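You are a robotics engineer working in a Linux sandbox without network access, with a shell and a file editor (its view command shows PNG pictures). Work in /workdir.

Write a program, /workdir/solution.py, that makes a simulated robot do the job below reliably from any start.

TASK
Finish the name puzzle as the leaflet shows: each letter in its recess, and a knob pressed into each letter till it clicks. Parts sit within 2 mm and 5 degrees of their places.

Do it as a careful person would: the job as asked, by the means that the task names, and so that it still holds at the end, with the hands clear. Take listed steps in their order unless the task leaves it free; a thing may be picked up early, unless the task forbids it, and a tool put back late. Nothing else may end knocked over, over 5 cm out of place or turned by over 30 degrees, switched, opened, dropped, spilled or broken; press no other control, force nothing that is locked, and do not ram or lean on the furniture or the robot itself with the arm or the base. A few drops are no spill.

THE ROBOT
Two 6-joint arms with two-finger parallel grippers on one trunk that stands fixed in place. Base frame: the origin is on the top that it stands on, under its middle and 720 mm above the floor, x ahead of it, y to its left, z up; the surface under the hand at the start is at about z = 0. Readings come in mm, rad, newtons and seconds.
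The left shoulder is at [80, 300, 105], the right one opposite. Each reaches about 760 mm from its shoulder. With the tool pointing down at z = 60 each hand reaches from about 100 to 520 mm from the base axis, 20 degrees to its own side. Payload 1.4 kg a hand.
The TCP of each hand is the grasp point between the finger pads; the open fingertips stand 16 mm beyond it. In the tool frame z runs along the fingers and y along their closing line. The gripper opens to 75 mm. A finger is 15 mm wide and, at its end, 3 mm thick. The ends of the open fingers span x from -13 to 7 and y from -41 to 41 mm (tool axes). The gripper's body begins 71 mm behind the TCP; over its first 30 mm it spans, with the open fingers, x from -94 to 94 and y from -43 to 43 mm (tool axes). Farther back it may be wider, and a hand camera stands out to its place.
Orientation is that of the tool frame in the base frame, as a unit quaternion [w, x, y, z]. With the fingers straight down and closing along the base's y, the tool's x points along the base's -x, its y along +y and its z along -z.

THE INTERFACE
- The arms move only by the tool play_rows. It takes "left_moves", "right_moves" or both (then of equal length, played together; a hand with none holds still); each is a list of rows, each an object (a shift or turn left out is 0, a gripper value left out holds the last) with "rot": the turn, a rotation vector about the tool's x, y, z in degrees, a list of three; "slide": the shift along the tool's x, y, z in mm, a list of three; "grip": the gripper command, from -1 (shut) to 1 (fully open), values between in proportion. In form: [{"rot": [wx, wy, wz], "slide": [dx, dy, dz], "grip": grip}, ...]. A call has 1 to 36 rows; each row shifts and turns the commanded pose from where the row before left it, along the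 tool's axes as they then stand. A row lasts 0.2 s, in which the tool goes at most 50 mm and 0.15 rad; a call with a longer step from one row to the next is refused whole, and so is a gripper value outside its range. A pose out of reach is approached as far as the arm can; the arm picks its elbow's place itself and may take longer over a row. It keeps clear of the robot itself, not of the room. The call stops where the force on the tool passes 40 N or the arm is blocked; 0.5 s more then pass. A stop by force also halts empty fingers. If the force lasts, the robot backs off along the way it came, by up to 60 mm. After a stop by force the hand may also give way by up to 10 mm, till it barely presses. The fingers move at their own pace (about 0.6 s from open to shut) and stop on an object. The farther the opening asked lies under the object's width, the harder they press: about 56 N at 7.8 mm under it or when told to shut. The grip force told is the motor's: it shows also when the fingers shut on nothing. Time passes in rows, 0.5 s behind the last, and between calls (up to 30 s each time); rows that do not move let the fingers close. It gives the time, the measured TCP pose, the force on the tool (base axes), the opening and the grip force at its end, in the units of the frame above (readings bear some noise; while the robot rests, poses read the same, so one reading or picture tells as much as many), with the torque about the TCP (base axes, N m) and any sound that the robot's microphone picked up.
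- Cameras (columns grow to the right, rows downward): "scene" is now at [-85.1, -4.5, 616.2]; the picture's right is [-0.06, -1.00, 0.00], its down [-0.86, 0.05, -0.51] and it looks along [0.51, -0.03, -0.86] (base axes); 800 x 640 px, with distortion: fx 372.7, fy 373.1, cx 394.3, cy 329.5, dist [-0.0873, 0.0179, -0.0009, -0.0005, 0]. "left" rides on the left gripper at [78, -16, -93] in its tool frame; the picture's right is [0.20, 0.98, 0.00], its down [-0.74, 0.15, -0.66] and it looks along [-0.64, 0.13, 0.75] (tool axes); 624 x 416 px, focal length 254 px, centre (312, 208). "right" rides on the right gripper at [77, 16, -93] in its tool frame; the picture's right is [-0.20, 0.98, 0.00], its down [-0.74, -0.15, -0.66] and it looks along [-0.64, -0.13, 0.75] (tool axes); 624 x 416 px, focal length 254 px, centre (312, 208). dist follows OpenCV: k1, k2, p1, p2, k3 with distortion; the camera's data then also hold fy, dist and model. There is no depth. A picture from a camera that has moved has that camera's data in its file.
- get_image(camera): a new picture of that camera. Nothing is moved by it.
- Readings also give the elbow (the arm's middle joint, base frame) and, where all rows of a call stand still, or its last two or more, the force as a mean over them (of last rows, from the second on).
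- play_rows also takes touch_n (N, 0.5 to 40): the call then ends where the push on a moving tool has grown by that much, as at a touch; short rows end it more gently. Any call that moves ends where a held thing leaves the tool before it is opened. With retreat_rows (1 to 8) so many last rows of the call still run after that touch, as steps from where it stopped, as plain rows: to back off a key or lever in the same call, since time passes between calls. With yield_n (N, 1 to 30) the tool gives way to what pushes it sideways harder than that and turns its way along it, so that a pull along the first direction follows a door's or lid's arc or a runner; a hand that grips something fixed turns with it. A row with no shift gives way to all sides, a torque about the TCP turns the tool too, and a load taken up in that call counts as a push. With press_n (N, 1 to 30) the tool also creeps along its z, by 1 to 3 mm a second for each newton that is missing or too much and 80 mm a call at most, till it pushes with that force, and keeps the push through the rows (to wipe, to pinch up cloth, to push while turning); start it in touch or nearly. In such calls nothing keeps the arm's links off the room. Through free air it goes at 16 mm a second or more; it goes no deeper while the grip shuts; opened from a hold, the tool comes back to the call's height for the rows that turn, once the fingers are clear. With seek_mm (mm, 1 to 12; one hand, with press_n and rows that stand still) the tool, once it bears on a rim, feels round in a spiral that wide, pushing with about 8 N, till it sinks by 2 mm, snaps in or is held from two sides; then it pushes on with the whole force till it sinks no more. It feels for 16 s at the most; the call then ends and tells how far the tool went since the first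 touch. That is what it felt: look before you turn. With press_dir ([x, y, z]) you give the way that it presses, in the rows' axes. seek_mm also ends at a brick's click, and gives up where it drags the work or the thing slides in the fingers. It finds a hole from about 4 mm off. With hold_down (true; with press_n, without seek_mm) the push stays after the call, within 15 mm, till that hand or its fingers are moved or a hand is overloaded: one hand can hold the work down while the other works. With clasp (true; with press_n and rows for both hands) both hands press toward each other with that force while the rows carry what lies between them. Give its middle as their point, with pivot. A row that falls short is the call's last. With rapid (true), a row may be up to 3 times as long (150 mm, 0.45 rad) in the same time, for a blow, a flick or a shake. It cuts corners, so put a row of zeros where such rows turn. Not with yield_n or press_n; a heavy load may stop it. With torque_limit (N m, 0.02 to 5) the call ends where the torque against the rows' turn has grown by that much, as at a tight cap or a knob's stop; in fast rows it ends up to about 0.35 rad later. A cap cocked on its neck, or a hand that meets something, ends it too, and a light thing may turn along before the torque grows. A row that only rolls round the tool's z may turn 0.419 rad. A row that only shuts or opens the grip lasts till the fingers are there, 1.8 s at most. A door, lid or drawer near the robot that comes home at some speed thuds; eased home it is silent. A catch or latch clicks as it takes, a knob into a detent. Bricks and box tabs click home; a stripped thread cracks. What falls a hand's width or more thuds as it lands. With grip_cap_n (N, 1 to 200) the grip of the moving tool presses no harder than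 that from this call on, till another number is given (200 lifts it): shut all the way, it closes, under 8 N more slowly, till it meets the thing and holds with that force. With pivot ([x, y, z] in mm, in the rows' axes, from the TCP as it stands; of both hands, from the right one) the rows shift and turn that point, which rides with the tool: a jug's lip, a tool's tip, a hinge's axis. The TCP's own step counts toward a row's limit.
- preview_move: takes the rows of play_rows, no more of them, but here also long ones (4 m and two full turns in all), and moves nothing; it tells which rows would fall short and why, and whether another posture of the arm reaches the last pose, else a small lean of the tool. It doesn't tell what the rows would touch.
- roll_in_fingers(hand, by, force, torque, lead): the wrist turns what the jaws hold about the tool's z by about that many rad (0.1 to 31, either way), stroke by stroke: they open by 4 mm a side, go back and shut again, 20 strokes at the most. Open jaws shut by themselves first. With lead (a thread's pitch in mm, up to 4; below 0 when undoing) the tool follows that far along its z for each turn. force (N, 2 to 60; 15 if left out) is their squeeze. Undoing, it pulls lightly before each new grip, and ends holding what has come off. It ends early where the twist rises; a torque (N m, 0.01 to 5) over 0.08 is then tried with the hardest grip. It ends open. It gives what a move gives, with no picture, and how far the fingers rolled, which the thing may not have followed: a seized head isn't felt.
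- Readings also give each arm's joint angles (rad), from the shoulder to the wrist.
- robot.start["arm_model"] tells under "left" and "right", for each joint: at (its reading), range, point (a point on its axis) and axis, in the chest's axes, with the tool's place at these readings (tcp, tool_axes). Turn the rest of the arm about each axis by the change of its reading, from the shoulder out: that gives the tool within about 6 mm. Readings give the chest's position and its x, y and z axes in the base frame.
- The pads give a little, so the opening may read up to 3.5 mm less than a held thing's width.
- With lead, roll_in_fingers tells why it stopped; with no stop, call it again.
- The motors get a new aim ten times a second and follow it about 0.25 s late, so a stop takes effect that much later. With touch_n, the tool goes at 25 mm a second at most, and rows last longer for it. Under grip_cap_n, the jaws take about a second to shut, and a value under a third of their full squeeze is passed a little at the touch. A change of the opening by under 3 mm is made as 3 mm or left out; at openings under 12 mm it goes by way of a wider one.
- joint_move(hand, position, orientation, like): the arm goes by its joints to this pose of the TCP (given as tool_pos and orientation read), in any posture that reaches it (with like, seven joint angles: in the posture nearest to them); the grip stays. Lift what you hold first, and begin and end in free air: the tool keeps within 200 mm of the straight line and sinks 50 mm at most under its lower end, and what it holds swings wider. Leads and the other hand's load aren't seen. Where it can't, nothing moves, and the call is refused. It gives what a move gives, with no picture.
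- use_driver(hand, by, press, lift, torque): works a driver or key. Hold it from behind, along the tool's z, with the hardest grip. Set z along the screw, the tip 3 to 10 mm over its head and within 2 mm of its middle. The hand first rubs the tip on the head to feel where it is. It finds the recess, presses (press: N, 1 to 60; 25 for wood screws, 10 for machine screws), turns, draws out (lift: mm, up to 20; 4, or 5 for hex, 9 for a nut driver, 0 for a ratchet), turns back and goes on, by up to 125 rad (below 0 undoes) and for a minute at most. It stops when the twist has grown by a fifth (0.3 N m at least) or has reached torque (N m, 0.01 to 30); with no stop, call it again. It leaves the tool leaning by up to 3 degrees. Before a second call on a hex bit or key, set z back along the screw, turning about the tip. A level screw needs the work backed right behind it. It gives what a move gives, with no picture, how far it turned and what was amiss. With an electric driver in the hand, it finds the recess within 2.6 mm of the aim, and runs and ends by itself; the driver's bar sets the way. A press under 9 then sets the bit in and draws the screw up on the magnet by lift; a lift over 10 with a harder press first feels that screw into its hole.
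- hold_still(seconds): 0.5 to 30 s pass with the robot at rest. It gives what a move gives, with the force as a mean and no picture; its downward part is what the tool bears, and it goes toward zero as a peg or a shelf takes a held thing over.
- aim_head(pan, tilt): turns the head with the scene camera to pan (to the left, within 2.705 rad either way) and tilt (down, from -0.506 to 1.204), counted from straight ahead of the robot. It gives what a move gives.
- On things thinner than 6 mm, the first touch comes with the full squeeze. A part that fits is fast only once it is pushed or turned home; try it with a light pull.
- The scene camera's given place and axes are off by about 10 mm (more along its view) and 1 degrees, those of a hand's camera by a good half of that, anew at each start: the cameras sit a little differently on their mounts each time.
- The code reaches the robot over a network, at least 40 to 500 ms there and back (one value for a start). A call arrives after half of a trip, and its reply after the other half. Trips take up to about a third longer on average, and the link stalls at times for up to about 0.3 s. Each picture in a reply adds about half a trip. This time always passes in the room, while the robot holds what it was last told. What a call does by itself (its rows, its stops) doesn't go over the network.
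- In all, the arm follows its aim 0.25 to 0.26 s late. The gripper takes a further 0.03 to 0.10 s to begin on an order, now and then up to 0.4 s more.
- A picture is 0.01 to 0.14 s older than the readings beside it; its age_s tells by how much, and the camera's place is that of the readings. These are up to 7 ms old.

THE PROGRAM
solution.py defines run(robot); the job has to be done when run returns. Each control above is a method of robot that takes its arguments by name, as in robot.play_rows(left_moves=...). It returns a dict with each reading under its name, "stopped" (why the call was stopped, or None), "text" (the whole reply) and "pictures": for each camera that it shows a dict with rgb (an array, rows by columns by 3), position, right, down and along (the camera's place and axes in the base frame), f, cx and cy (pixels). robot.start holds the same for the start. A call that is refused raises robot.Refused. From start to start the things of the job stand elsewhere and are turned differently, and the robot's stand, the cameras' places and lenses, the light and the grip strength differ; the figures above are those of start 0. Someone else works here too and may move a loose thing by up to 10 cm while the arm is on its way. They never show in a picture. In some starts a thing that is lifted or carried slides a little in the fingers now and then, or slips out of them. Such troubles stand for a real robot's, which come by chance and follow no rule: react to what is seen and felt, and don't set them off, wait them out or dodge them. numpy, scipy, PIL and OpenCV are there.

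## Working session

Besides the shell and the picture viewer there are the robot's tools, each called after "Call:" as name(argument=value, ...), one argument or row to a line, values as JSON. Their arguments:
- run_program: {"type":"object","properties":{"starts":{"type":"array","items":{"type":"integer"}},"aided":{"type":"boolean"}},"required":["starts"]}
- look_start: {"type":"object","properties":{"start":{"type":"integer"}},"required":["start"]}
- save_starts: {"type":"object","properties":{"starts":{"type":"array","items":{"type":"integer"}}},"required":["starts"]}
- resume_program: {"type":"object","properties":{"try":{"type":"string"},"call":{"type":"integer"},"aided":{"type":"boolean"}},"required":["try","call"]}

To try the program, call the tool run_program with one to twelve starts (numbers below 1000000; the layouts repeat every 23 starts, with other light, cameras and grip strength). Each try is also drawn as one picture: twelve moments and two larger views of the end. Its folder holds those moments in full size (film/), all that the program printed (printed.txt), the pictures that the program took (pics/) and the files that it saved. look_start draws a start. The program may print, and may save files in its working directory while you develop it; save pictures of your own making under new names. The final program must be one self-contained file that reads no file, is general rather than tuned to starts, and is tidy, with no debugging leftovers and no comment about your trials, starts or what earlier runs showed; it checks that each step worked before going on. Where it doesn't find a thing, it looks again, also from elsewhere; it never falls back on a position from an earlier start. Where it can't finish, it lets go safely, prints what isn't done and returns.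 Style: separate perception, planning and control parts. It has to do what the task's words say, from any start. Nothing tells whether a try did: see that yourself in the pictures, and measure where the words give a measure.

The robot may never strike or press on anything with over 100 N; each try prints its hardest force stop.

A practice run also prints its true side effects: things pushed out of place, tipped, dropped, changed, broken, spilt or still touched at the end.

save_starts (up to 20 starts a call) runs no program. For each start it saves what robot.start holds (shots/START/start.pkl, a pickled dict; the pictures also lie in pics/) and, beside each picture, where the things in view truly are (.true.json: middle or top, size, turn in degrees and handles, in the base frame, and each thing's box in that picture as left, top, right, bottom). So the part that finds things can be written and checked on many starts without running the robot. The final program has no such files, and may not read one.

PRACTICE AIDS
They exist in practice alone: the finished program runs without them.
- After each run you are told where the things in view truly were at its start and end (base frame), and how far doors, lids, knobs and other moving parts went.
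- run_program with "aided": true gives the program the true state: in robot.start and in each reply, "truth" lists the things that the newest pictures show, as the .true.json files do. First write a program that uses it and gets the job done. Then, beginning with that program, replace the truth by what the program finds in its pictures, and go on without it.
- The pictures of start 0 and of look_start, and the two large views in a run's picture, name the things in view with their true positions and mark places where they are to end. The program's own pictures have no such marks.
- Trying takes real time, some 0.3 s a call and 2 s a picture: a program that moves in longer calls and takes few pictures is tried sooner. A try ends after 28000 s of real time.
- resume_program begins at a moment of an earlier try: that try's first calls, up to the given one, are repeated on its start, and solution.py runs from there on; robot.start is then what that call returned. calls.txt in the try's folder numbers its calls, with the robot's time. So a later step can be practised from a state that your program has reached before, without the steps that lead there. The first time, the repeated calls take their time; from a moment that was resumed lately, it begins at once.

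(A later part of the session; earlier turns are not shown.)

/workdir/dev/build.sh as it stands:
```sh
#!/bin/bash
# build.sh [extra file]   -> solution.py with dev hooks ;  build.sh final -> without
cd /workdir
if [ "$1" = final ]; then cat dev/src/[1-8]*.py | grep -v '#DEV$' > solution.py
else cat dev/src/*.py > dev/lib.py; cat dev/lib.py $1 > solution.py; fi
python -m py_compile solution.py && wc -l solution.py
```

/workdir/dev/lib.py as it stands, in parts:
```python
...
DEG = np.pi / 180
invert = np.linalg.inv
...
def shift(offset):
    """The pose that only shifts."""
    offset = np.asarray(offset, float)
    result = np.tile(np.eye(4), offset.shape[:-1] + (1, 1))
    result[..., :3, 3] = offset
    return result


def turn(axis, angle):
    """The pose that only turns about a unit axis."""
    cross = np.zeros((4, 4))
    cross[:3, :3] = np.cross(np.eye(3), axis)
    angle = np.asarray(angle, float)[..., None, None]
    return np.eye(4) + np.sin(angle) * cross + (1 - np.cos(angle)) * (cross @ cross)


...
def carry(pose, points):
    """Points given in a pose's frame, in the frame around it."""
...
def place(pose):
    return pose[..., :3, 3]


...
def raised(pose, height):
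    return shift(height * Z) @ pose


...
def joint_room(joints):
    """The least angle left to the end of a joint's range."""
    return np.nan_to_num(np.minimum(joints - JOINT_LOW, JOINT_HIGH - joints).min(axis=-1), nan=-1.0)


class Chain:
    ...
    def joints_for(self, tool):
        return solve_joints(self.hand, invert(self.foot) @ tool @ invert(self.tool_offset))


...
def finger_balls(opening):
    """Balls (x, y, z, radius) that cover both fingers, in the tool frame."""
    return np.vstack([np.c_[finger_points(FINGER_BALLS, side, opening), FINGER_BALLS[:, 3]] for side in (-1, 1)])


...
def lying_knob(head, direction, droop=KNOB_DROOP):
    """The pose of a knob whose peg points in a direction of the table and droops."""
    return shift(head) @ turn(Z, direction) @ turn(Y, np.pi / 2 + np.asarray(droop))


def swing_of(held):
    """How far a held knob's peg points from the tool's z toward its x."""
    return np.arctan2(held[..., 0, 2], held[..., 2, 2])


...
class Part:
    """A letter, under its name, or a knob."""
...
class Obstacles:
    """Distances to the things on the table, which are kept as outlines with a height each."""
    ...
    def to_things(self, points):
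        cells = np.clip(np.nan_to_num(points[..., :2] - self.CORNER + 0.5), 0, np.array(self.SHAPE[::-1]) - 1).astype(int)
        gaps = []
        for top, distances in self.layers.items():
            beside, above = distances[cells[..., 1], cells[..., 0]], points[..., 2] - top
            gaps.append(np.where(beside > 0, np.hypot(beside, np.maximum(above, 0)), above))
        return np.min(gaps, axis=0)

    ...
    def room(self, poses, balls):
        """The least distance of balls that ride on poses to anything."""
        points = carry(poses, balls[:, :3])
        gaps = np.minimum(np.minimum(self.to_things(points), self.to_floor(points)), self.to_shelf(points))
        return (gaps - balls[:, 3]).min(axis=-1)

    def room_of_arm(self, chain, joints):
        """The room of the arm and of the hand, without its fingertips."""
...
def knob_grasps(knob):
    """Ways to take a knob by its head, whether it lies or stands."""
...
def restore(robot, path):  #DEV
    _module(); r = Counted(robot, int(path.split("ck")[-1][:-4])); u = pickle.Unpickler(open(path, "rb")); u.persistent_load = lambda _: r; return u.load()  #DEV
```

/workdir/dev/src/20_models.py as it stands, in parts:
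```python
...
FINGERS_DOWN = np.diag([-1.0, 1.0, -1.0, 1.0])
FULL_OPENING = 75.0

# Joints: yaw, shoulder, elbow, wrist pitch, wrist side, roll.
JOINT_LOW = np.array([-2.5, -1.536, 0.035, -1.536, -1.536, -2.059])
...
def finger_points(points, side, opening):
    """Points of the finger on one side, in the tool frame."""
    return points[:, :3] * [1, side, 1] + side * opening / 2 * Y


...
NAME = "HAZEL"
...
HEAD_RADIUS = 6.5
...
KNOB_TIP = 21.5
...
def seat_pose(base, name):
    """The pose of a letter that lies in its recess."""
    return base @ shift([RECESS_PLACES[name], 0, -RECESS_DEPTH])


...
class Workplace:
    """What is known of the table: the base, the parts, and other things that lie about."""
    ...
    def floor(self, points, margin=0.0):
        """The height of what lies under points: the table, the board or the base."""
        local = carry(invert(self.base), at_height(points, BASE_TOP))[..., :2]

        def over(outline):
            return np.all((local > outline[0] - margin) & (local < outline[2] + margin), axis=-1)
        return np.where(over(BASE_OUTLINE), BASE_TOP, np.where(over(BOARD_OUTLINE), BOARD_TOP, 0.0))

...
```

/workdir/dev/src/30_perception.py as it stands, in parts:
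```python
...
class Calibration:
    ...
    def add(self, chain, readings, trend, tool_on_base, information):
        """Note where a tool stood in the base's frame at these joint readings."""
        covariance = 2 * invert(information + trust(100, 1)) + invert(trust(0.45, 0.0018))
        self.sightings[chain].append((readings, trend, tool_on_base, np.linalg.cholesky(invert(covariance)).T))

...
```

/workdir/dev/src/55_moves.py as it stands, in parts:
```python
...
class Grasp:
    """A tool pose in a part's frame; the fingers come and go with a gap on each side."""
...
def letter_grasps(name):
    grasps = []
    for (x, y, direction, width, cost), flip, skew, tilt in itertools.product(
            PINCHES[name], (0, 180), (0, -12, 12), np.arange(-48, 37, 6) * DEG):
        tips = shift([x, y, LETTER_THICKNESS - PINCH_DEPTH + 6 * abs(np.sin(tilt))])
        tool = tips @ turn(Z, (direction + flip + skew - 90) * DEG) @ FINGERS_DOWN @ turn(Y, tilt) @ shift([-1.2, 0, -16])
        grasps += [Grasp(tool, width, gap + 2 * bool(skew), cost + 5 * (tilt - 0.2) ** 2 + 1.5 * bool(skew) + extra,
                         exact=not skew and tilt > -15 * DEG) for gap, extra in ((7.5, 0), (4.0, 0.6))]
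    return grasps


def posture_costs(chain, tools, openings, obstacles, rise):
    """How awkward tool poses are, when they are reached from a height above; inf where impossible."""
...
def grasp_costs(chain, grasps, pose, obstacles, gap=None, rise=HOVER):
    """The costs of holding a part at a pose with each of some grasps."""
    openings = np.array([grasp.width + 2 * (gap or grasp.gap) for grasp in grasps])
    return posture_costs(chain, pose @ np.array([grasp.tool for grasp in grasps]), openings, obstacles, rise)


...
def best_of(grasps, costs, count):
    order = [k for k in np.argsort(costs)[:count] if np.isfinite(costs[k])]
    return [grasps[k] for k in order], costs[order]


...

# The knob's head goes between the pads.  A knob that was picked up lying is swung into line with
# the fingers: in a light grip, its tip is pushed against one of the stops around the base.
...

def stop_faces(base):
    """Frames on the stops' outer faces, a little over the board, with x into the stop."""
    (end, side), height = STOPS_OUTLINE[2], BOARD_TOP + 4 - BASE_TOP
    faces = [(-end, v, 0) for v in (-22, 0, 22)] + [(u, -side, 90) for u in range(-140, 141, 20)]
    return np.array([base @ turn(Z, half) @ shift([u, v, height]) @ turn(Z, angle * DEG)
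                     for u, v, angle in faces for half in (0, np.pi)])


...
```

```bash
cd /workdir; cat dev/a2.out; sed -n '/checkpoint/,$p' runs/017_start0/trace.txt | cut -c1-150 | awk '/lower/{n++; if(n%2) next} {print}'
```

```text
H 17 [0.   0.   0.   0.78 0.84 0.85 0.89 0.9  0.95 0.95 0.96 0.96 0.96 0.97] 0.9476439790575916
A 25 [0.   0.78 0.8  0.83 0.86 0.86 0.87 0.88 0.89 0.91 0.92 0.92 0.93 0.94] 0.926829268292683
Z 18 [-1.    0.    0.    0.    0.    0.    0.77  0.77  0.78  0.78  0.82  0.83  0.85  0.86] 0.7839695027195027
E 17 [0.   0.8  0.81 0.86 0.87 0.89 0.9  0.92 0.92 0.94 0.95 0.95 0.95 0.97] 0.9213483146067416
L 20 [0.   0.59 0.63 0.76 0.82 0.86 0.88 0.89 0.92 0.93 0.95 0.95 0.96 0.96] 0.9393604183427192
[15] checkpoint 37
[16] inspect H (array([-0.61,  0.68,  3.53, -0.85,  1.57, -0.34]), np.float64(0.9924242424242424), 131)
[16] move H right True 4.14 46 -6.00
[17] hover [ 0.78  0.21 -0.55  0.25 -0.25  0.08] 0.68 108 [ 247.87 -319.55    7.47]
[17]    lower 0.21 [ 1.12 -0.4  -9.61] [-0.12 -0.43 -0.09]
[17]    lower 0 [ 0.87  0.57 -2.23] [ 0.01 -0.29  0.16]
[17]    lower 0.22 [ 0.42 -0.04 -0.25] [-0.05 -0.11  0.35]
[17] grip 45.10 46 [ 0.62  0.45 -0.23 -0.07  0.12 -0.28]
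[18] in hand [-1.31 -0.48  1.76 -0.25 -1.14  0.13] [-0.37 -1.97 -1.58 -1.14 -0.26 -0.11] 0.57 71 45.10
[19] in hand [-0.9   0.21  0.36  0.28  0.86  0.  ] [ 0.08 -0.53 -0.32  0.86  0.28 -0.03] 0.62 74 45.10
[19] base [ 0.18 -0.72 -0.18 -0.01  0.1   0.08] 1.00 172
[19]    lower 1.52 [-0.65 -0.58 -2.35] [-0.05  0.   -0.1 ]
[19]    lower 2.71 [ 0.9   0.58 -1.34] [-0.14 -0.06 -0.11]
[19]    lower 3.87 [ 0.9   0.17 -1.16] [-0.04  0.   -0.13]
[20] in hand [ 0.24  0.17 -0.33  0.02  0.2   0.01] [ 0.16  0.37  0.29  0.2   0.02 -0.01] 0.58 69 45.10
[20] base [-0.2   0.22 -0.03  0.    0.06 -0.08] 1.00 120
[20]    lower 0.00 [ 1.19 -0.53 -8.58] [-0.06 -0.19 -0.09]
[20]    lower 0 [ 1.18 -2.23 -8.22] [0.16 0.13 0.08]
[20]    lower 0.35 [ 0.08 -0.69 -8.13] [ 0.12 -0.03 -0.09]
[20]    lower 0 [-0.01  0.33 -5.97] [-0.14 -0.07  0.33]
[20]    lower 0 [ 0.51  1.48 -4.53] [-0.24 -0.14  0.13]
[20]    lower 1.56 [-0.2   0.38 -5.8 ] [-0.01  0.03  0.16]
[20]    lower 2.76 [-1.11 -1.1  -6.  ] [0.28 0.23 0.13]
[20]    lower 1.37 [ 0.2   0.53 -4.61] [-0.04  0.    0.14]
[20]    lower 1.81 [ 0.98  0.94 -4.05] [-0.24 -0.13 -0.25]
[20]    lower 2.35 [-0.26  0.76 -4.14] [-0.01 -0.11 -0.56]
[20]    lower 4.79 [-0.08 -0.43 -4.92] [ 0.01  0.3  -0.31]
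[20]    lower 6.07 [-1.07 -0.29 -5.2 ] [ 0.22  0.42 -0.18]
[20]    lower 6.74 [-0.64 -0.67 -4.96] [ 0.07  0.34 -0.03]
[20]    lower 7.40 [-0.62 -0.77 -4.96] [ 0.13  0.25 -0.13]
[20]    lower 7.41 [ 0.61  0.48 -3.62] [-0.15  0.06 -0.08]
[20] left 3.47
[21] in hand [ 0.28 -0.16  0.44 -0.04 -1.06 -0.27] [-0.14 -0.25 -0.4  -1.06 -0.01  0.27] 0.61 73 45.10
[21] open [-0.62  0.63  3.48 -0.13 -0.07  0.44]
[21] up [-1.44 -1.11  1.48  0.07 -0.33 -0.46]
[22] result [-0.18 -0.05 -0.5   0.29 -0.31 -0.57] 0.71 115
[23] inspect A (array([ 1.41, -0.53, -0.46,  0.62, -2.12,  0.15]), np.float64(0.9672131147540983), 118)
[23] move A right True 2.58 49.80 0.00
[24] hover [-0.35  0.58  0.16 -0.21  0.39 -0.62] 0.86 97 [ 206.73 -224.61    5.69]
[24]    lower 0.00 [  4.19   2.93 -11.46] [ 0.5  -0.96  0.15]
[24]    lower 0.73 [ 0.54  0.48 -7.72] [ 0.16 -0.5  -0.03]
[24]    lower 2.57 [ 0.03 -1.2  -3.61] [-0.21 -0.22  0.21]
[24]    lower 2.75 [-0.34  0.66 -0.81] [-0.23 -0.42 -0.03]
[24]    lower 2.86 [-1.23  1.79 -0.22] [-0.18  0.07 -0.51]
[24] grip 49.00 49.80 [-0.72  0.92  0.93 -0.14  0.21 -0.22]
[25] in hand [-1.83  0.19 -0.41 -0.3   1.41  0.51] [ 0.24  1.33  0.04 -1.26  0.69 -0.51] 0.79 61 49.00
[26] in hand [ 0.24  0.21 -0.13 -0.2  -0.05  0.12] [-0.3  -0.13  0.17  0.1   0.18 -0.12] 0.79 61 49.00
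[26] base [ 0.14 -0.3  -0.25 -0.07  0.08 -0.09] 1.00 121
[26]    lower 0.00 [ 1.86 -0.63 -7.07] [-0.27 -0.27 -0.1 ]
[26]    lower 0 [ 2.47 -0.93 -3.84] [-0.16 -0.22 -0.06]
[26]    lower 0 [ 1.65 -0.3  -3.38] [-0.27 -0.28 -0.2 ]
[26]    lower 0.08 [-0.43 -1.49 -2.4 ] [ 0.33 -0.01 -0.01]
[26]    lower 1.94 [-0.5  -0.77 -2.45] [ 0.22 -0.09 -0.03]
[26]    lower 0.79 [ 1.1   1.91 -0.07] [-0.29 -0.22  0.04]
[26]    lower 0.55 [-0.49 -0.59  0.16] [0.28 0.02 0.01]
[27] in hand [-0.04 -0.17  0.02  0.05  0.14  0.19] [ 0.24 -0.05 -0.07 -0.14 -0.   -0.19] 0.81 62 49.00
[27] base [-0.1   0.53 -0.11 -0.04  0.05 -0.03] 1.00 90
[27]    lower 0.78 [ 0.59 -1.26 -7.39] [0.21 0.06 0.01]
[27]    lower 0.38 [-1.37  0.37 -6.94] [ 0.49  0.03 -0.27]
[27]    lower 0 [ 0.83  0.45 -6.06] [-0.1  -0.12 -0.09]
[27]    lower 0.39 [ 1.13  0.22 -5.53] [-0.19 -0.17  0.07]
[27]    lower 0.96 [ 0.74  0.29 -5.68] [-0.18 -0.09  0.12]
[27]    lower 1.58 [-0.55 -1.45 -5.63] [0.33 0.14 0.11]
[27]    lower 0.85 [-1.26 -0.43 -4.89] [ 0.16  0.19 -0.04]
[27]    lower 0.23 [-0.35  0.11 -4.07] [-0.1   0.08 -0.  ]
[27]    lower 1.70 [ 0.06  0.35 -3.54] [-0.09  0.12  0.01]
[27]    lower 3.35 [-0.24  0.7  -3.33] [-0.07 -0.   -0.03]
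[27]    lower 3.10 [-0.15 -0.22 -1.31] [ 0.19  0.04 -0.03]
[27] left 0.36
[28] in hand [-1.35 -0.22  1.39 -0.03 -1.36 -0.18] [ 0.67  1.76 -0.89  1.31 -0.36  0.19] 0.73 56 49.00
[28] open [-0.61 -0.05 -0.17 -0.05  0.17  0.03]
[28] up [ 1.92 -1.45  2.42  0.08  0.26  0.08]
[29] result [ 1.22  0.88 -2.7   0.75 -2.5   0.29] 0.71 79
[29] checkpoint 159
[30] knob 0.93 [ 387.21 -273.37   12.59] [-0.97 -0.21 -0.15] 0.99
```

View /workdir/dev/m1.png

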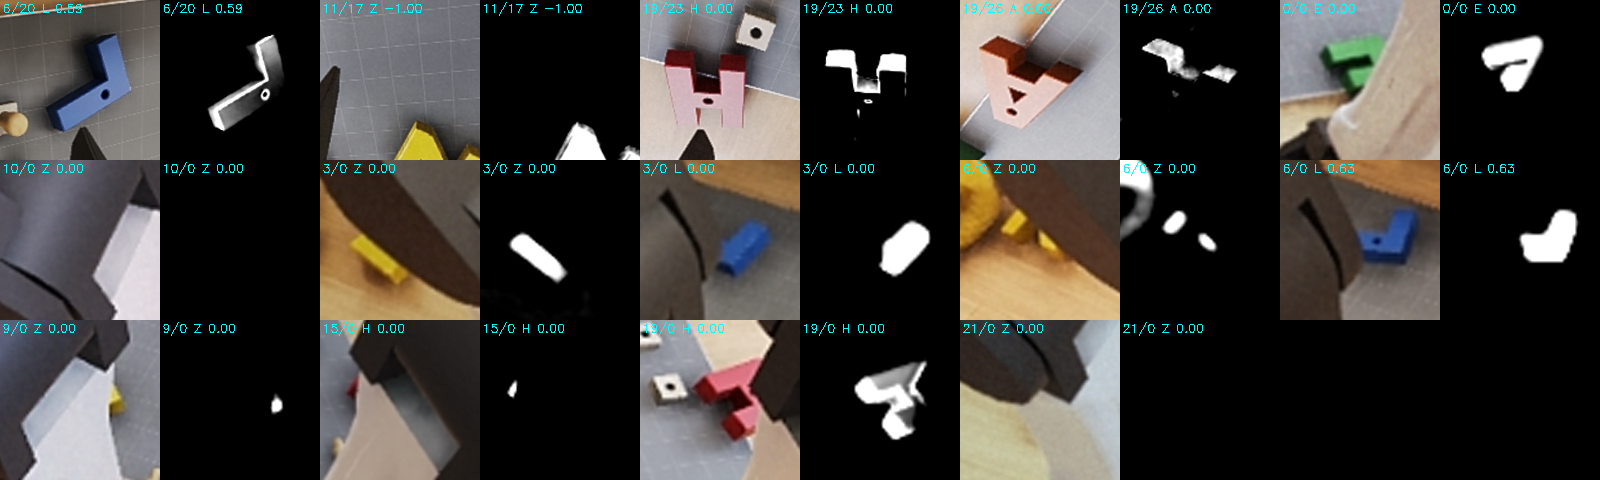

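```bash
cd /workdir; cat > dev/k6.py <<'EOF'
import sys; sys.path.insert(0,'/workdir/dev')
import lib; from lib import *
lib.J=Job
class R: start=None; Refused=None
job=restore(R,'runs/017_start0/ck159.pkl'); W=job.workplace; arm=job.arms[1]; O=Obstacles(W)
knob=Part('knob',lying_knob([387.2,-273.4,12.5],np.arctan2(-.21,-.97)))
for g in knob_grasps(knob)[::2]:
    t=knob.pose@g.tool; q=arm.chain.joints_for(np.array([t,raised(t,15),raised(t,30)]))
    print(round(swing_of(invert(g.tool))/DEG),t[:3,2],joint_room(q),O.room_of_arm(arm.chain,q),O.room(t,finger_balls(27)).round(1))
EOF
python dev/k6.py
```

```text
-41 [-0.65 -0.14 -0.74] [-1.01 -1.01 -1.01] [-128.75 -119.93 -111.12] -6.5
-47 [-0.57 -0.12 -0.81] [-1. -1. -1.] [-109.65 -100.84  -92.02] 1.2
-53 [-0.49 -0.11 -0.87] [-0.99 -0.99 -0.99] [-90.51 -81.69 -72.87] 2.1
-59 [-0.4  -0.09 -0.91] [-0.98 -0.98 -0.98] [-71.5  -62.68 -53.87] 1.6
-65 [-0.3  -0.07 -0.95] [-0.97 -0.97 -0.97] [-52.83 -44.01 -50.91] 1.4
-71 [-0.2  -0.04 -0.98] [-0.96 -0.96 -0.96] [-34.68 -25.86 -38.17] 1.2
-77 [-0.1  -0.02 -0.99] [-0.95 -0.95 -0.95] [-24.   -34.37 -80.  ] 1.3
-83 [-0.  0. -1.] [-0.94 -0.94 -0.94] [-24.   -75.07 -66.26] 1.5
-89 [ 0.1   0.02 -0.99] [-0.93 -0.93 -0.93] [-24.   -61.   -52.18] 1.4
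-95 [ 0.2   0.04 -0.98] [-0.93 -0.93 -0.93] [-55.76 -46.94 -38.12] 1.4
-101 [ 0.3   0.07 -0.95] [-0.92 -0.92 -0.92] [-41.87 -33.05 -24.23] 1.6
-107 [ 0.4   0.09 -0.91] [-0.92 -0.92 -0.92] [-28.3  -19.48 -10.66] 2.0
-113 [ 0.49  0.11 -0.87] [-0.92 -0.92 -0.92] [-15.19  -6.37   2.44] 2.5
125 [ 0.65  0.14 -0.74] [0.55 0.59 0.63] [-13.   -16.54  -7.72] -13.0
119 [ 0.57  0.12 -0.81] [0.66 0.7  0.74] [-13.   -13.   -18.47] -13.0
113 [ 0.49  0.11 -0.87] [0.78 0.82 0.86] [-13.   -17.81 -29.55] -13.0
107 [ 0.4   0.09 -0.91] [0.89 0.93 0.93] [-16.86 -29.96 -40.82] -13.0
101 [ 0.3   0.07 -0.95] [0.92 0.86 0.8 ] [-29.89 -42.35 -33.53] -13.0
95 [ 0.2   0.04 -0.98] [0.79 0.73 0.67] [-34.43 -34.43 -46.03] -9.2
89 [ 0.1   0.02 -0.99] [0.66 0.6  0.54] [-53.83 -47.97 -58.5 ] -1.2
83 [-0.  0. -1.] [0.53 0.47 0.42] [-73.61 -64.79 -55.98] 1.5
77 [-0.1  -0.02 -0.99] [0.4  0.34 0.29] [-93.35 -84.53 -75.72] 1.4
71 [-0.2  -0.04 -0.98] [0.26 0.21 0.16] [-114.16 -105.34  -96.53] 1.4
65 [-0.3  -0.07 -0.95] [0.13 0.08 0.02] [-135.62 -126.81 -117.99] 1.6
59 [-0.4  -0.09 -0.91] [-0.01 -0.06 -0.11] [-156.7  -147.88 -139.07] 2.0
53 [-0.49 -0.11 -0.87] [-0.15 -0.2  -0.26] [-111.57 -168.36 -159.54] 2.5
```

```bash
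cd /workdir; python - <<'EOF'
p='dev/src/55_moves.py'; s=open(p).read()
a=s.index("# The knob's head goes between"); b=s.index('def stop_faces')
s=s[:a]+'''# A knob is taken by its head.  If it was lying, it is then swung into line with the fingers:
# in a light grip, its tip is pushed against one of the stops around the base.
GOOD_SWING = 8 * DEG
SWING_SLACK = 11 * DEG


def attitudes(yaws, tilts, leans):
    """Tool attitudes: fingers down, turned, tilted about their closing line and leant along it."""
    yaw, tilt, lean = np.reshape(np.meshgrid(yaws, tilts, leans), (3, -1))
    return turn(Z, yaw) @ FINGERS_DOWN @ turn(X, lean) @ turn(Y, tilt)


def fingertips(opening):
    """The corners of the fingers' ends, in the tool frame."""
    corners = np.array([(x, y, FINGER_END) for x in (-4.8, 7.2) for y in (0, 2.6)])
    return np.vstack([finger_points(corners, side, opening) for side in (-1, 1)])


def knob_grasps(knob, workplace):
    """Ways to take a knob by its head, with the fingers as far down as the floor lets them."""
    head, axis = place(knob.pose), knob.pose[:3, 2]
    if axis[2] < -0.8:
        turns = attitudes(np.arange(0, 360, 15) * DEG, np.arange(-18, 1, 6) * DEG, np.array([0, -15, 15]) * DEG)
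    else:
        yaws = np.arctan2(axis[1], axis[0]) + np.add.outer([0, 180], [0, -14, 14]).ravel() * DEG
        turns = attitudes(yaws, np.arange(-40, 25, 8) * DEG, np.array([0, -10, 10, -18, 18, -25, 25, -31, 31]) * DEG)
    tools = shift(head) @ turns @ shift(-np.outer(1.2 - 8 * turns[:, 2, 0], X) - FINGER_END * Z)

    def depths(opening):
        tips = carry(tools, fingertips(opening))
        return np.minimum((tips[..., 2] - workplace.floor(tips, 1.5)).min(axis=1) / -tools[:, 2, 2], HEAD_RADIUS)
    shut, grasps = depths(2 * HEAD_RADIUS), []
    pegs = np.swapaxes(turns[:, :3, :3], 1, 2) @ axis
    costs = (3 * (1 + turns[:, 2, 2]) + 5 * np.abs(pegs[:, 1]) + 0.25 * np.maximum(5.5 - shut, 0) ** 2
             + np.abs(np.arctan2(pegs[:, 0], pegs[:, 2]) - GOOD_SWING))
    for gap, extra in ((7.0, 0), (3.5, 0.8)):
        depth = np.minimum(depths(2 * (HEAD_RADIUS + gap)), shut)
        for k in np.flatnonzero((depth > -0.2) & (shut > 2) & (np.abs(pegs[:, 1]) < 0.3)):
            tool = invert(knob.pose) @ tools[k] @ shift(depth[k] * Z)
            grasps.append(Grasp(tool, 2 * HEAD_RADIUS, gap, costs[k] + extra + 0.3 * (shut[k] - depth[k]), shut[k] > 2.8))
    return grasps


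def knob_picks(arm, knob, obstacles, count):
    """An arm's best grasps of a knob, and their costs."""
    grasps = knob_grasps(knob, obstacles.workplace)
    if not grasps:
        return [], np.zeros(0)
    costs = grasp_costs(arm.chain, grasps, raised(knob.pose, 2.5), obstacles, rise=20.0)
    return best_of(grasps, costs + [grasp.cost for grasp in grasps], count)


def plan_nudge(knob, arms, obstacles):
    """A way to turn a knob that can't be taken as it lies: an arm, and a path for its shut fingers.

    The knob rests on its head, so that a push on the peg turns it about the head.
    """
    head, direction = place(knob.pose), np.arctan2(knob.pose[1, 2], knob.pose[0, 2])
    turns = attitudes(np.arange(0, 360, 15) * DEG, np.array([0, -15]) * DEG, np.array([0, -20, 20, -32, 32, -42, 42]) * DEG)
    best = (np.inf, None, None)
    for change in np.array([30, -30, 55, -55, 80, -80, 105, -105]) * DEG:
        turned = Part(knob.name, lying_knob(head, direction + change))
        onward = min(knob_picks(arm, turned, obstacles, 1)[1].min(initial=np.inf) for arm in arms) + abs(change)
        angles = direction + np.linspace(-np.sign(change) * 55 * DEG, change - np.sign(change) * 22 * DEG, 9)
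        arc = head + 17 * np.c_[np.cos(angles), np.sin(angles), np.zeros(9)]
        if onward < best[0] and obstacles.to_things(carry(turned.pose, KNOB_TIP * Z)) > 4:
            tools = shift(arc[:, None]) @ turns @ shift([-1.2, 0, -FINGER_END])
            tips = carry(tools, fingertips(0))
            tools = raised(tools, (obstacles.workplace.floor(tips, 1.5) - tips[..., 2]).max(axis=2, keepdims=True) + 1.5)
            for arm in arms:
                costs = posture_costs(arm.chain, tools[::4].reshape(-1, 4, 4), np.zeros(3 * len(turns)), obstacles, 20)
                costs = costs.reshape(3, -1).mean(axis=0) + 3 * (1 + turns[:, 2, 2]) + onward
                if costs.min() < best[0]:
                    best = (costs.min(), arm, tools[:, costs.argmin()])
    return best


'''+s[b:]
s=s.replace("turn(Y, tilt) @ shift([-1.2, 0, -16])","turn(Y, tilt) @ shift([-1.2, 0, -FINGER_END])")
open(p,'w').write(s)
p='dev/src/20_models.py'; s=open(p).read()
s=s.replace("FULL_OPENING = 75.0\n","FULL_OPENING = 75.0\nFINGER_END = 16.0\n"); open(p,'w').write(s)
EOF
dev/build.sh; cat > dev/k7.py <<'EOF'
from lay import *
yb=50; W=Workplace(shift([295,yb,18])@turn(Z,-np.pi/2)); W.letters={n:Part(n,seat_pose(W.base,n)) for n in NAME}; O=Obstacles(W)
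for u,v in [(-280,60),(-280,80),(-280,92),(-100,80),(-100,92),(60,80),(0,92),(420,92),(-250,-147),(0,-147),(-431,40)]:
    o=f'{u},{v}: '; t0=time.time()
    for d in range(0,360,30):
        c=carry(W.base,[u,v,0]); h=c-7*np.array([np.cos(d*DEG),np.sin(d*DEG),0]); h[2]=W.floor(h)+6.5; k=Part('knob',lying_knob(h,d*DEG))
        c=min(knob_picks(a,k,O,1)[1].min(initial=np.inf) for a in arms)
        o+=f' {c:.1f}'+(f'[{plan_nudge(k,arms,O)[0]:.1f}]' if c>8 else '')
    print(o,f'{time.time()-t0:.1f}s')
EOF
python dev/k7.py
```

```text
1712 solution.py
-280,60:  2.5 4.0 2.5 4.1 4.4 6.3 8.6[6.3] 6.3 4.1 4.1 3.0 4.0 1.1s
-280,80:  inf[7.2] 7.2 4.4 7.7 7.1 inf[10.9] inf[9.8] inf[10.5] 7.4 7.7 5.0 6.5 2.3s
-280,92:  inf[inf] inf[inf] inf[inf] inf[inf] inf[inf] inf[inf] inf[inf] inf[inf] inf[inf] inf[inf] inf[inf] inf[inf] 4.8s
-100,80:  inf[inf] inf[inf] 6.1 8.6[inf] 8.6[inf] inf[11.3] inf[12.0] inf[11.3] 7.6 8.8[inf] 6.3 inf[inf] 6.0s
-100,92:  inf[inf] inf[inf] inf[inf] inf[inf] inf[inf] inf[inf] inf[inf] inf[inf] inf[inf] inf[inf] inf[inf] inf[inf] 6.2s
60,80:  inf[inf] inf[inf] 6.1 8.6[inf] 8.2[inf] inf[11.2] inf[12.0] inf[11.3] 8.8[inf] 8.6[inf] 6.1 inf[inf] 7.1s
0,92:  inf[inf] inf[inf] inf[inf] inf[inf] inf[inf] inf[inf] inf[inf] inf[inf] inf[inf] inf[inf] inf[inf] inf[inf] 6.8s
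420,92:  inf[inf] inf[inf] inf[inf] inf[inf] inf[inf] inf[inf] inf[inf] inf[inf] inf[inf] inf[inf] inf[inf] inf[inf] 2.9s
-250,-147:  8.0 7.2 inf[10.4] inf[inf] inf[inf] inf[inf] inf[inf] inf[inf] inf[inf] inf[inf] inf[inf] inf[10.9] 1.9s
0,-147:  2.4 2.4 3.9 5.5 4.6 7.6 inf[6.4] 7.7 5.7 6.4 3.2 2.5 0.8s
-431,40:  3.2 4.1 4.0 2.8 inf[4.2] 7.9 4.3 4.3 4.1 2.6 2.8 4.0 0.5s
```

```bash
cd /workdir; cat dev/build.sh; wc -l dev/src/*; cat dev/src/10_geometry.py dev/src/20_models.py
```

```text
#!/bin/bash
# build.sh [extra file]   -> solution.py with dev hooks ;  build.sh final -> without
cd /workdir
if [ "$1" = final ]; then cat dev/src/[1-8]*.py | grep -v '#DEV$' > solution.py
else cat dev/src/*.py > dev/lib.py; cat dev/lib.py $1 > solution.py; fi
python -m py_compile solution.py && wc -l solution.py
  132 dev/src/10_geometry.py
  248 dev/src/20_models.py
  360 dev/src/30_perception.py
   90 dev/src/40_parts.py
  142 dev/src/45_knobs.py
  213 dev/src/50_planning.py
  234 dev/src/55_moves.py
  191 dev/src/70_control.py
   78 dev/src/80_job.py
   24 dev/src/95_dev.py
 1712 total
"""Finish the name puzzle: each letter into its recess, then a knob into each letter.

Lengths are in mm and angles in rad.  A pose is a 4 x 4 matrix, in the robot's base frame
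unless something else is said; most helpers also take stacks of poses.

The file has five parts: geometry and models, perception, planning, control, and the job.
"""
import itertools
from dataclasses import dataclass

import cv2
import numpy as np
from scipy.ndimage import map_coordinates
from scipy.optimize import least_squares
from scipy.spatial.transform import Rotation

# ======================================================================================
# Geometry
# ======================================================================================

X, Y, Z = np.eye(3)
DEG = np.pi / 180
invert = np.linalg.inv


def length(vectors):
    return np.linalg.norm(vectors, axis=-1)


def unit(vectors):
    return vectors / np.maximum(length(vectors), 1e-12)[..., None]


def shift(offset):
    """The pose that only shifts."""
    offset = np.asarray(offset, float)
    result = np.tile(np.eye(4), offset.shape[:-1] + (1, 1))
    result[..., :3, 3] = offset
    return result


def turn(axis, angle):
    """The pose that only turns about a unit axis."""
    cross = np.zeros((4, 4))
    cross[:3, :3] = np.cross(np.eye(3), axis)
    angle = np.asarray(angle, float)[..., None, None]
    return np.eye(4) + np.sin(angle) * cross + (1 - np.cos(angle)) * (cross @ cross)


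def twist(vector):
    """The pose of a shift and a rotation vector."""
    vector = np.asarray(vector, float)
    return shift(vector[:3]) @ turn(unit(vector[3:]), length(vector[3:]))


def untwist(pose):
    """The shift and the rotation vector of a pose."""
    return np.concatenate([pose[..., :3, 3], Rotation.from_matrix(pose[..., :3, :3]).as_rotvec()], axis=-1)


def carry(pose, points):
    """Points given in a pose's frame, in the frame around it."""
    points = np.asarray(points, float)
    if pose.ndim == 2:
        return points @ pose[:3, :3].T + pose[:3, 3]
    if points.ndim == 1:
        return pose[..., :3, :3] @ points + pose[..., :3, 3]
    return points @ np.swapaxes(pose[..., :3, :3], -1, -2) + pose[..., None, :3, 3]


def place(pose):
    return pose[..., :3, 3]


def heading(pose):
    return np.arctan2(pose[..., 1, 0], pose[..., 0, 0])


def raised(pose, height):
    return shift(height * Z) @ pose


def at_height(points, z):
    """Points of a plane, given a third coordinate."""
    points = np.asarray(points, float)
    return np.concatenate([points[..., :2], np.broadcast_to(z, points.shape[:-1])[..., None]], axis=-1)


def between(start, end, shares):
    """Poses on the straight way from one pose to another."""
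    step = untwist(invert(start) @ end)
    return start @ shift(np.multiply.outer(shares, step[:3])) @ turn(unit(step[3:]), np.multiply(shares, length(step[3:])))


def rectangle(left, right, near, far):
    return np.array([(left, near), (right, near), (right, far), (left, far)], float)


def circle(count):
    angles = np.arange(count) * 2 * np.pi / count
    return np.stack([np.cos(angles), np.sin(angles)], axis=1)


def sides(polygon):
    """Directions, outward normals and lengths of an anticlockwise polygon's sides."""
    steps = np.roll(polygon, -1, axis=0) - polygon
    along = unit(steps)
    return along, along[:, ::-1] * [1, -1], length(steps)


def grown(polygon, margin):
    normals = sides(polygon)[1]
    before = np.roll(normals, 1, axis=0)
    return polygon + margin * (normals + before) / (1 + (normals * before).sum(1))[:, None]


def along_sides(polygon, spacing, from_corner):
    """Points along a polygon, off its corners, with their sides' directions and normals."""
    rows = []
    for corner, along, normal, size in zip(polygon, *sides(polygon)):
        count = max(1, int((size - 2 * from_corner) / spacing) + 1)
        for distance in size / 2 + spacing * (np.arange(count) - (count - 1) / 2):
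            rows.append((corner + distance * along, along, normal))
    return np.moveaxis(np.array(rows), 1, 0)


def depth_in(polygon, points):
    """How far points lie inside a polygon; below zero outside."""
    outline = polygon.astype(np.float32)
    return np.array([cv2.pointPolygonTest(outline, (float(p[0]), float(p[1])), True) for p in points])


# ======================================================================================
# Models: the robot
# ======================================================================================

HANDS = ("left", "right")
SIDE = {"left": 1.0, "right": -1.0}
FINGERS_DOWN = np.diag([-1.0, 1.0, -1.0, 1.0])
FULL_OPENING = 75.0
FINGER_END = 16.0

# Joints: yaw, shoulder, elbow, wrist pitch, wrist side, roll.
JOINT_LOW = np.array([-2.5, -1.536, 0.035, -1.536, -1.536, -2.059])
JOINT_HIGH = np.array([2.5, 2.059, 3.054, 1.536, 1.536, 2.059])
SHOULDER = np.array([20.0, 0.0, 105.0])
UPPER_ARM = 264.0
FOREARM = np.array([245.0, 0.0, 60.0])
FOOT_PLATE = rectangle(-36, 36, -100, 100)
WRIST_LINK = 74.0
WRIST_TO_TCP = np.array([44.0, 0.0, 166.3])

# A finger in the tool frame, with y counted outward from its pad.
FINGER_OUTER_EDGE = np.array([(7.26, 2.56, 16.12), (7.32, 7.42, -11.38), (7.65, 25.4, -55.44)])
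FINGER_PAD_EDGE = np.array([(6.54, 0.1, 16.03), (-4.75, -0.09, 15.59), (-53.73, 1.53, -41.0)])
FINGER_BALLS = np.array(
    [(x, 1.3, 14.7, 1.3) for x in (5.6, 1.0, -3.8)]
    + [(x, y, z, y) for xs, y, z in (((5, -2, -8), 1.9, 10), ((4.5, -4, -12), 2.5, 4), ((4, -7, -18), 3.3, -4),
                                     ((3, -11, -26), 4.5, -14), ((0, -18, -36), 7.5, -28), ((-3, -30, -58), 11, -44),
                                     ((-5, -45, -84), 13, -60)) for x in xs])


def arm_foot(hand):
    return np.array([60.0, 300.0 * SIDE[hand], 0.0])


def link_poses(hand, joints):
    """Poses of the upper arm, the forearm, the wrist and the tool."""
    yaw, shoulder, elbow, pitch, side, roll = np.moveaxis(joints, -1, 0)
    upper = shift(arm_foot(hand)) @ turn(Z, yaw) @ shift(SHOULDER) @ turn(Y, shoulder)
    fore = upper @ shift(UPPER_ARM * Z) @ turn(Y, elbow - np.pi / 2)
    wrist = fore @ shift(FOREARM) @ turn(Y, pitch - np.pi / 2) @ shift(-WRIST_LINK * Z)
    return upper, fore, wrist, wrist @ turn(X, side) @ turn(Z, roll) @ FINGERS_DOWN @ shift(WRIST_TO_TCP)


def tool_pose(hand, joints):
    return link_poses(hand, joints)[3]


def solve_joints(hand, tool):
    """Joint angles for a tool pose, whatever the joints' ranges; NaN beyond the arm's length."""
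    x, y, z = np.moveaxis(carry(tool, -WRIST_TO_TCP) - arm_foot(hand), -1, 0)
    yaw = np.arctan2(y, x)
    rest = turn(Z, -yaw) @ tool @ FINGERS_DOWN
    side = -np.arcsin(np.clip(rest[..., 1, 2], -1, 1))
    lean = np.arctan2(rest[..., 0, 2], rest[..., 2, 2])
    roll = np.arctan2(rest[..., 1, 0], rest[..., 1, 1])
    out = np.hypot(x, y) - SHOULDER[0] + WRIST_LINK * np.sin(lean)
    up = z - SHOULDER[2] + WRIST_LINK * np.cos(lean)
    span = np.hypot(out, up)
    cosine = (UPPER_ARM ** 2 + span ** 2 - length(FOREARM) ** 2) / (2 * UPPER_ARM * span)
    shoulder = np.arctan2(out, up) - np.arccos(np.where(np.abs(cosine) < 0.99, cosine, np.nan))
    slope = np.arctan2(FOREARM[2], FOREARM[0]) - np.arctan2(up - UPPER_ARM * np.cos(shoulder),
                                                            out - UPPER_ARM * np.sin(shoulder))
    return np.stack([yaw, shoulder, slope - shoulder + np.pi / 2, lean - slope + np.pi / 2, side, roll], axis=-1)


def joint_room(joints):
    """The least angle left to the end of a joint's range."""
    return np.nan_to_num(np.minimum(joints - JOINT_LOW, JOINT_HIGH - joints).min(axis=-1), nan=-1.0)


class Chain:
    """An arm's true kinematics, with the errors of its joint readings.

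    Its terms are each joint's offset, gain and play, and the offsets of its foot and its tool.
    """
    MIDDLE = np.array([0.0, 0.2, 1.8, 1.1, 0.0, 0.0])
    USUAL = np.array([np.zeros(6), np.zeros(6), np.array([-3.1, -0.5, 0, -0.2, -0.7, -1.0]) * 1e-3,
                      (2.0, 0, -0.8, 0, -0.014, 0), (-1.1, 0, -1.5, 0, 0, 0)])
    SPREAD = np.array([np.full(6, 0.03), np.full(6, 0.003), np.full(6, 0.0006),
                       (7.0, 7.0, 1.3, 0.006, 0.006, 0.001), (0.6, 0.6, 0.8, 0.003, 0.003, 0.003)])

    def __init__(self, hand):
        self.hand = hand
        self.set_terms(self.USUAL)

    def set_terms(self, terms):
        self.offset, self.gain, self.play = terms[:3]
        self.foot = shift(arm_foot(self.hand)) @ twist(terms[3]) @ shift(-arm_foot(self.hand))
        self.tool_offset = twist(terms[4])

    def error(self, joints, trend):
        """What to add to joint readings; trend is the way that each joint last moved."""
        return self.offset + self.gain * (joints - self.MIDDLE) + self.play * trend

    def links(self, joints):
        upper, fore, wrist, tool = link_poses(self.hand, joints)
        return [self.foot @ link for link in (upper, fore, wrist, tool @ self.tool_offset)]

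    def tool(self, joints):
        return self.foot @ tool_pose(self.hand, joints) @ self.tool_offset

    def jacobian(self, joints, point):
        """How a point of the tool moves with each joint, one row for each."""
        places = carry(self.tool(joints + np.vstack([np.zeros(6), 1e-5 * np.eye(6)])), point)
        return (places[1:] - places[0]) / 1e-5

    def joints_for(self, tool):
        return solve_joints(self.hand, invert(self.foot) @ tool @ invert(self.tool_offset))


def finger_points(points, side, opening):
    """Points of the finger on one side, in the tool frame."""
    return points[:, :3] * [1, side, 1] + side * opening / 2 * Y


def finger_balls(opening):
    """Balls (x, y, z, radius) that cover both fingers, in the tool frame."""
    return np.vstack([np.c_[finger_points(FINGER_BALLS, side, opening), FINGER_BALLS[:, 3]] for side in (-1, 1)])


def body_balls(hand):
    """Balls that cover the gripper's body and its camera, in the tool frame."""
    side = SIDE[hand]
    return np.array([(x, y, -79, 11) for x in (0, -44, -84) for y in (-35, 0, 35)]
                    + [(-44, 0, z, 32) for z in (-105, -135, -166)]
                    + [(-78, 0, -100, 16), (84, -16 * side, -102, 24), (45, -8 * side, -112, 9), (15, 0, -116, 9)], float)


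WRIST_BALLS = np.array([(0, 0, WRIST_LINK, 42), (52, 0, 0, 42), (62, 0, 15, 40)], float)
FOREARM_BALLS = np.array([(0, 0, 0, 55), (80, 0, 30, 45), (165, 0, 45, 42)], float)

# ======================================================================================
# Models: the puzzle and its work place
# ======================================================================================

# A letter's frame lies in the middle of its underside, x along the name and y up the letter.
NAME = "HAZEL"
OUTLINES = {name: np.array(points, float) for name, points in {
    "H": [(-23, -28), (-8, -28), (-8, -7.6), (8, -7.6), (8, -28), (23, -28), (23, 28), (8, 28), (8, 7.6), (-8, 7.6),
          (-8, 28), (-23, 28)],
    "A": [(-26, -28), (-10.6, -28), (-7.4, -17.6), (7.4, -17.6), (10.6, -28), (26, -28), (9, 28), (-9, 28)],
    "Z": [(-22, -28), (22, -28), (22, -14), (-2, -14), (22, 14.8), (22, 28), (-22, 28), (-22, 14), (2, 14), (-22, -14.8)],
    "E": [(-21, -28), (21, -28), (21, -14.8), (-6, -14.8), (-6, -6.6), (15, -6.6), (15, 6.6), (-6, 6.6), (-6, 14.8),
          (21, 14.8), (21, 28), (-21, 28)],
    "L": [(-20, -28), (20, -28), (20, -12.8), (-4, -12.8), (-4, 28), (-20, 28)]}.items()}
HOLES = {"H": (0.0, 0.0), "A": (0.0, 16.0), "Z": (0.0, 0.0), "E": (-12.0, 0.0), "L": (-12.0, -7.0)}
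LETTER_THICKNESS = 15.0
# Range of hue, and the saturations from which a colour begins to count and counts fully.
COLOURS = {"H": (338, 372, 0.35, 0.55), "A": (12, 40, 0.13, 0.27), "Z": (40, 66, 0.45, 0.65),
           "E": (85, 165, 0.18, 0.34), "L": (205, 242, 0.38, 0.55)}

# The base's frame lies in the middle of its top, with its axes like those of a seated letter.
RECESS_PLACES = {"H": -128.0, "A": -61.0, "Z": 5.0, "E": 69.0, "L": 131.0}
RECESS_DEPTH = 4.25
RECESS_RIM = 0.95
RECESS_CHAMFER = 0.55
BASE_TOP = 18.0
BASE_OUTLINE = rectangle(-175, 175, -46, 46)
BOARD_TOP = 6.0
BOARD_OUTLINE = rectangle(-420, 420, -140, 100)
STOP_TOP = 16.0
STOPS_OUTLINE = rectangle(-181, 181, -52, 52)
STAND_PLACES = np.array([(-375, -40), (-375, 0), (-375, 40), (375, -20), (375, 20)], float)
STAND_OUTLINE = rectangle(-8, 8, -8, 8)
# A higher table, the shelf, overhangs the board; the leaflet leans back on it.
SHELF_FRONT, SHELF_UNDERSIDE, SHELF_TOP = 105.0, 104.0, 140.0
LEAFLET_LEAN = 36 * DEG

# A knob's frame lies in the middle of its head, with z toward the peg.  Profile: (z, radius).
KNOB_PROFILE = np.array([(-6.45, 3.9), (-5.6, 5.5), (-4.4, 6.3), (-3.3, 6.55), (2.6, 6.55), (4.2, 5.95), (6.0, 4.35),
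                         (7.3, 4.05), (9.5, 4.45), (13.65, 5.35), (13.65, 2.85), (20.5, 2.8), (21.5, 2.2)])
HEAD_RADIUS = 6.5
KNOB_MIDDLE = 7.0 * Z
KNOB_SHOULDER = 13.65
KNOB_TIP = 21.5
KNOB_DROOP = 7 * DEG


def seat_pose(base, name):
    """The pose of a letter that lies in its recess."""
    return base @ shift([RECESS_PLACES[name], 0, -RECESS_DEPTH])


def lying_knob(head, direction, droop=KNOB_DROOP):
    """The pose of a knob whose peg points in a direction of the table and droops."""
    return shift(head) @ turn(Z, direction) @ turn(Y, np.pi / 2 + np.asarray(droop))


def swing_of(held):
    """How far a held knob's peg points from the tool's z toward its x."""
    return np.arctan2(held[..., 0, 2], held[..., 2, 2])


@dataclass(eq=False)
class Part:
    """A letter, under its name, or a knob."""
    name: str
    pose: np.ndarray
    done: bool = False

    @property
    def is_knob(self):
        return self.name == "knob"

    def shell(self):
        """Points that span the part, in its own frame."""
        if self.is_knob:
            return np.vstack([at_height(circle(12) * radius, z) for z, radius in KNOB_PROFILE])
        return np.vstack([at_height(OUTLINES[self.name], z) for z in (0, LETTER_THICKNESS)])

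    def balls(self):
        """Balls that cover the part, in its own frame."""
        if self.is_knob:
            return np.array([(0, 0, 0, 6.5), (0, 0, 10.5, 5), (0, 0, 18.5, 3)], float)
        points = along_sides(grown(OUTLINES[self.name], -2), 10, 0)[0]
        return np.c_[at_height(points, 2.0), np.full(len(points), 2.0)]


class Workplace:
    """What is known of the table: the base, the parts, and other things that lie about."""

    def __init__(self, base):
        self.base = base
        self.letters = {}
        self.knobs = []
        self.clutter = []

    @property
    def parts(self):
        return list(self.letters.values()) + self.knobs

    def on_table(self, outline):
        """An outline of the base's frame in the table's coordinates."""
        return carry(self.base, at_height(outline, 0))[..., :2]

    def floor(self, points, margin=0.0):
        """The height of what lies under points: the table, the board or the base."""
        local = carry(invert(self.base), at_height(points, BASE_TOP))[..., :2]

        def over(outline):
            return np.all((local > outline[0] - margin) & (local < outline[2] + margin), axis=-1)
        return np.where(over(BASE_OUTLINE), BASE_TOP, np.where(over(BOARD_OUTLINE), BOARD_TOP, 0.0))

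    def in_work_area(self, points):
        local = carry(invert(self.base), points)
        return (np.abs(local[..., 0]) < 580) & (local[..., 1] > -230) & (local[..., 1] < 190)
```

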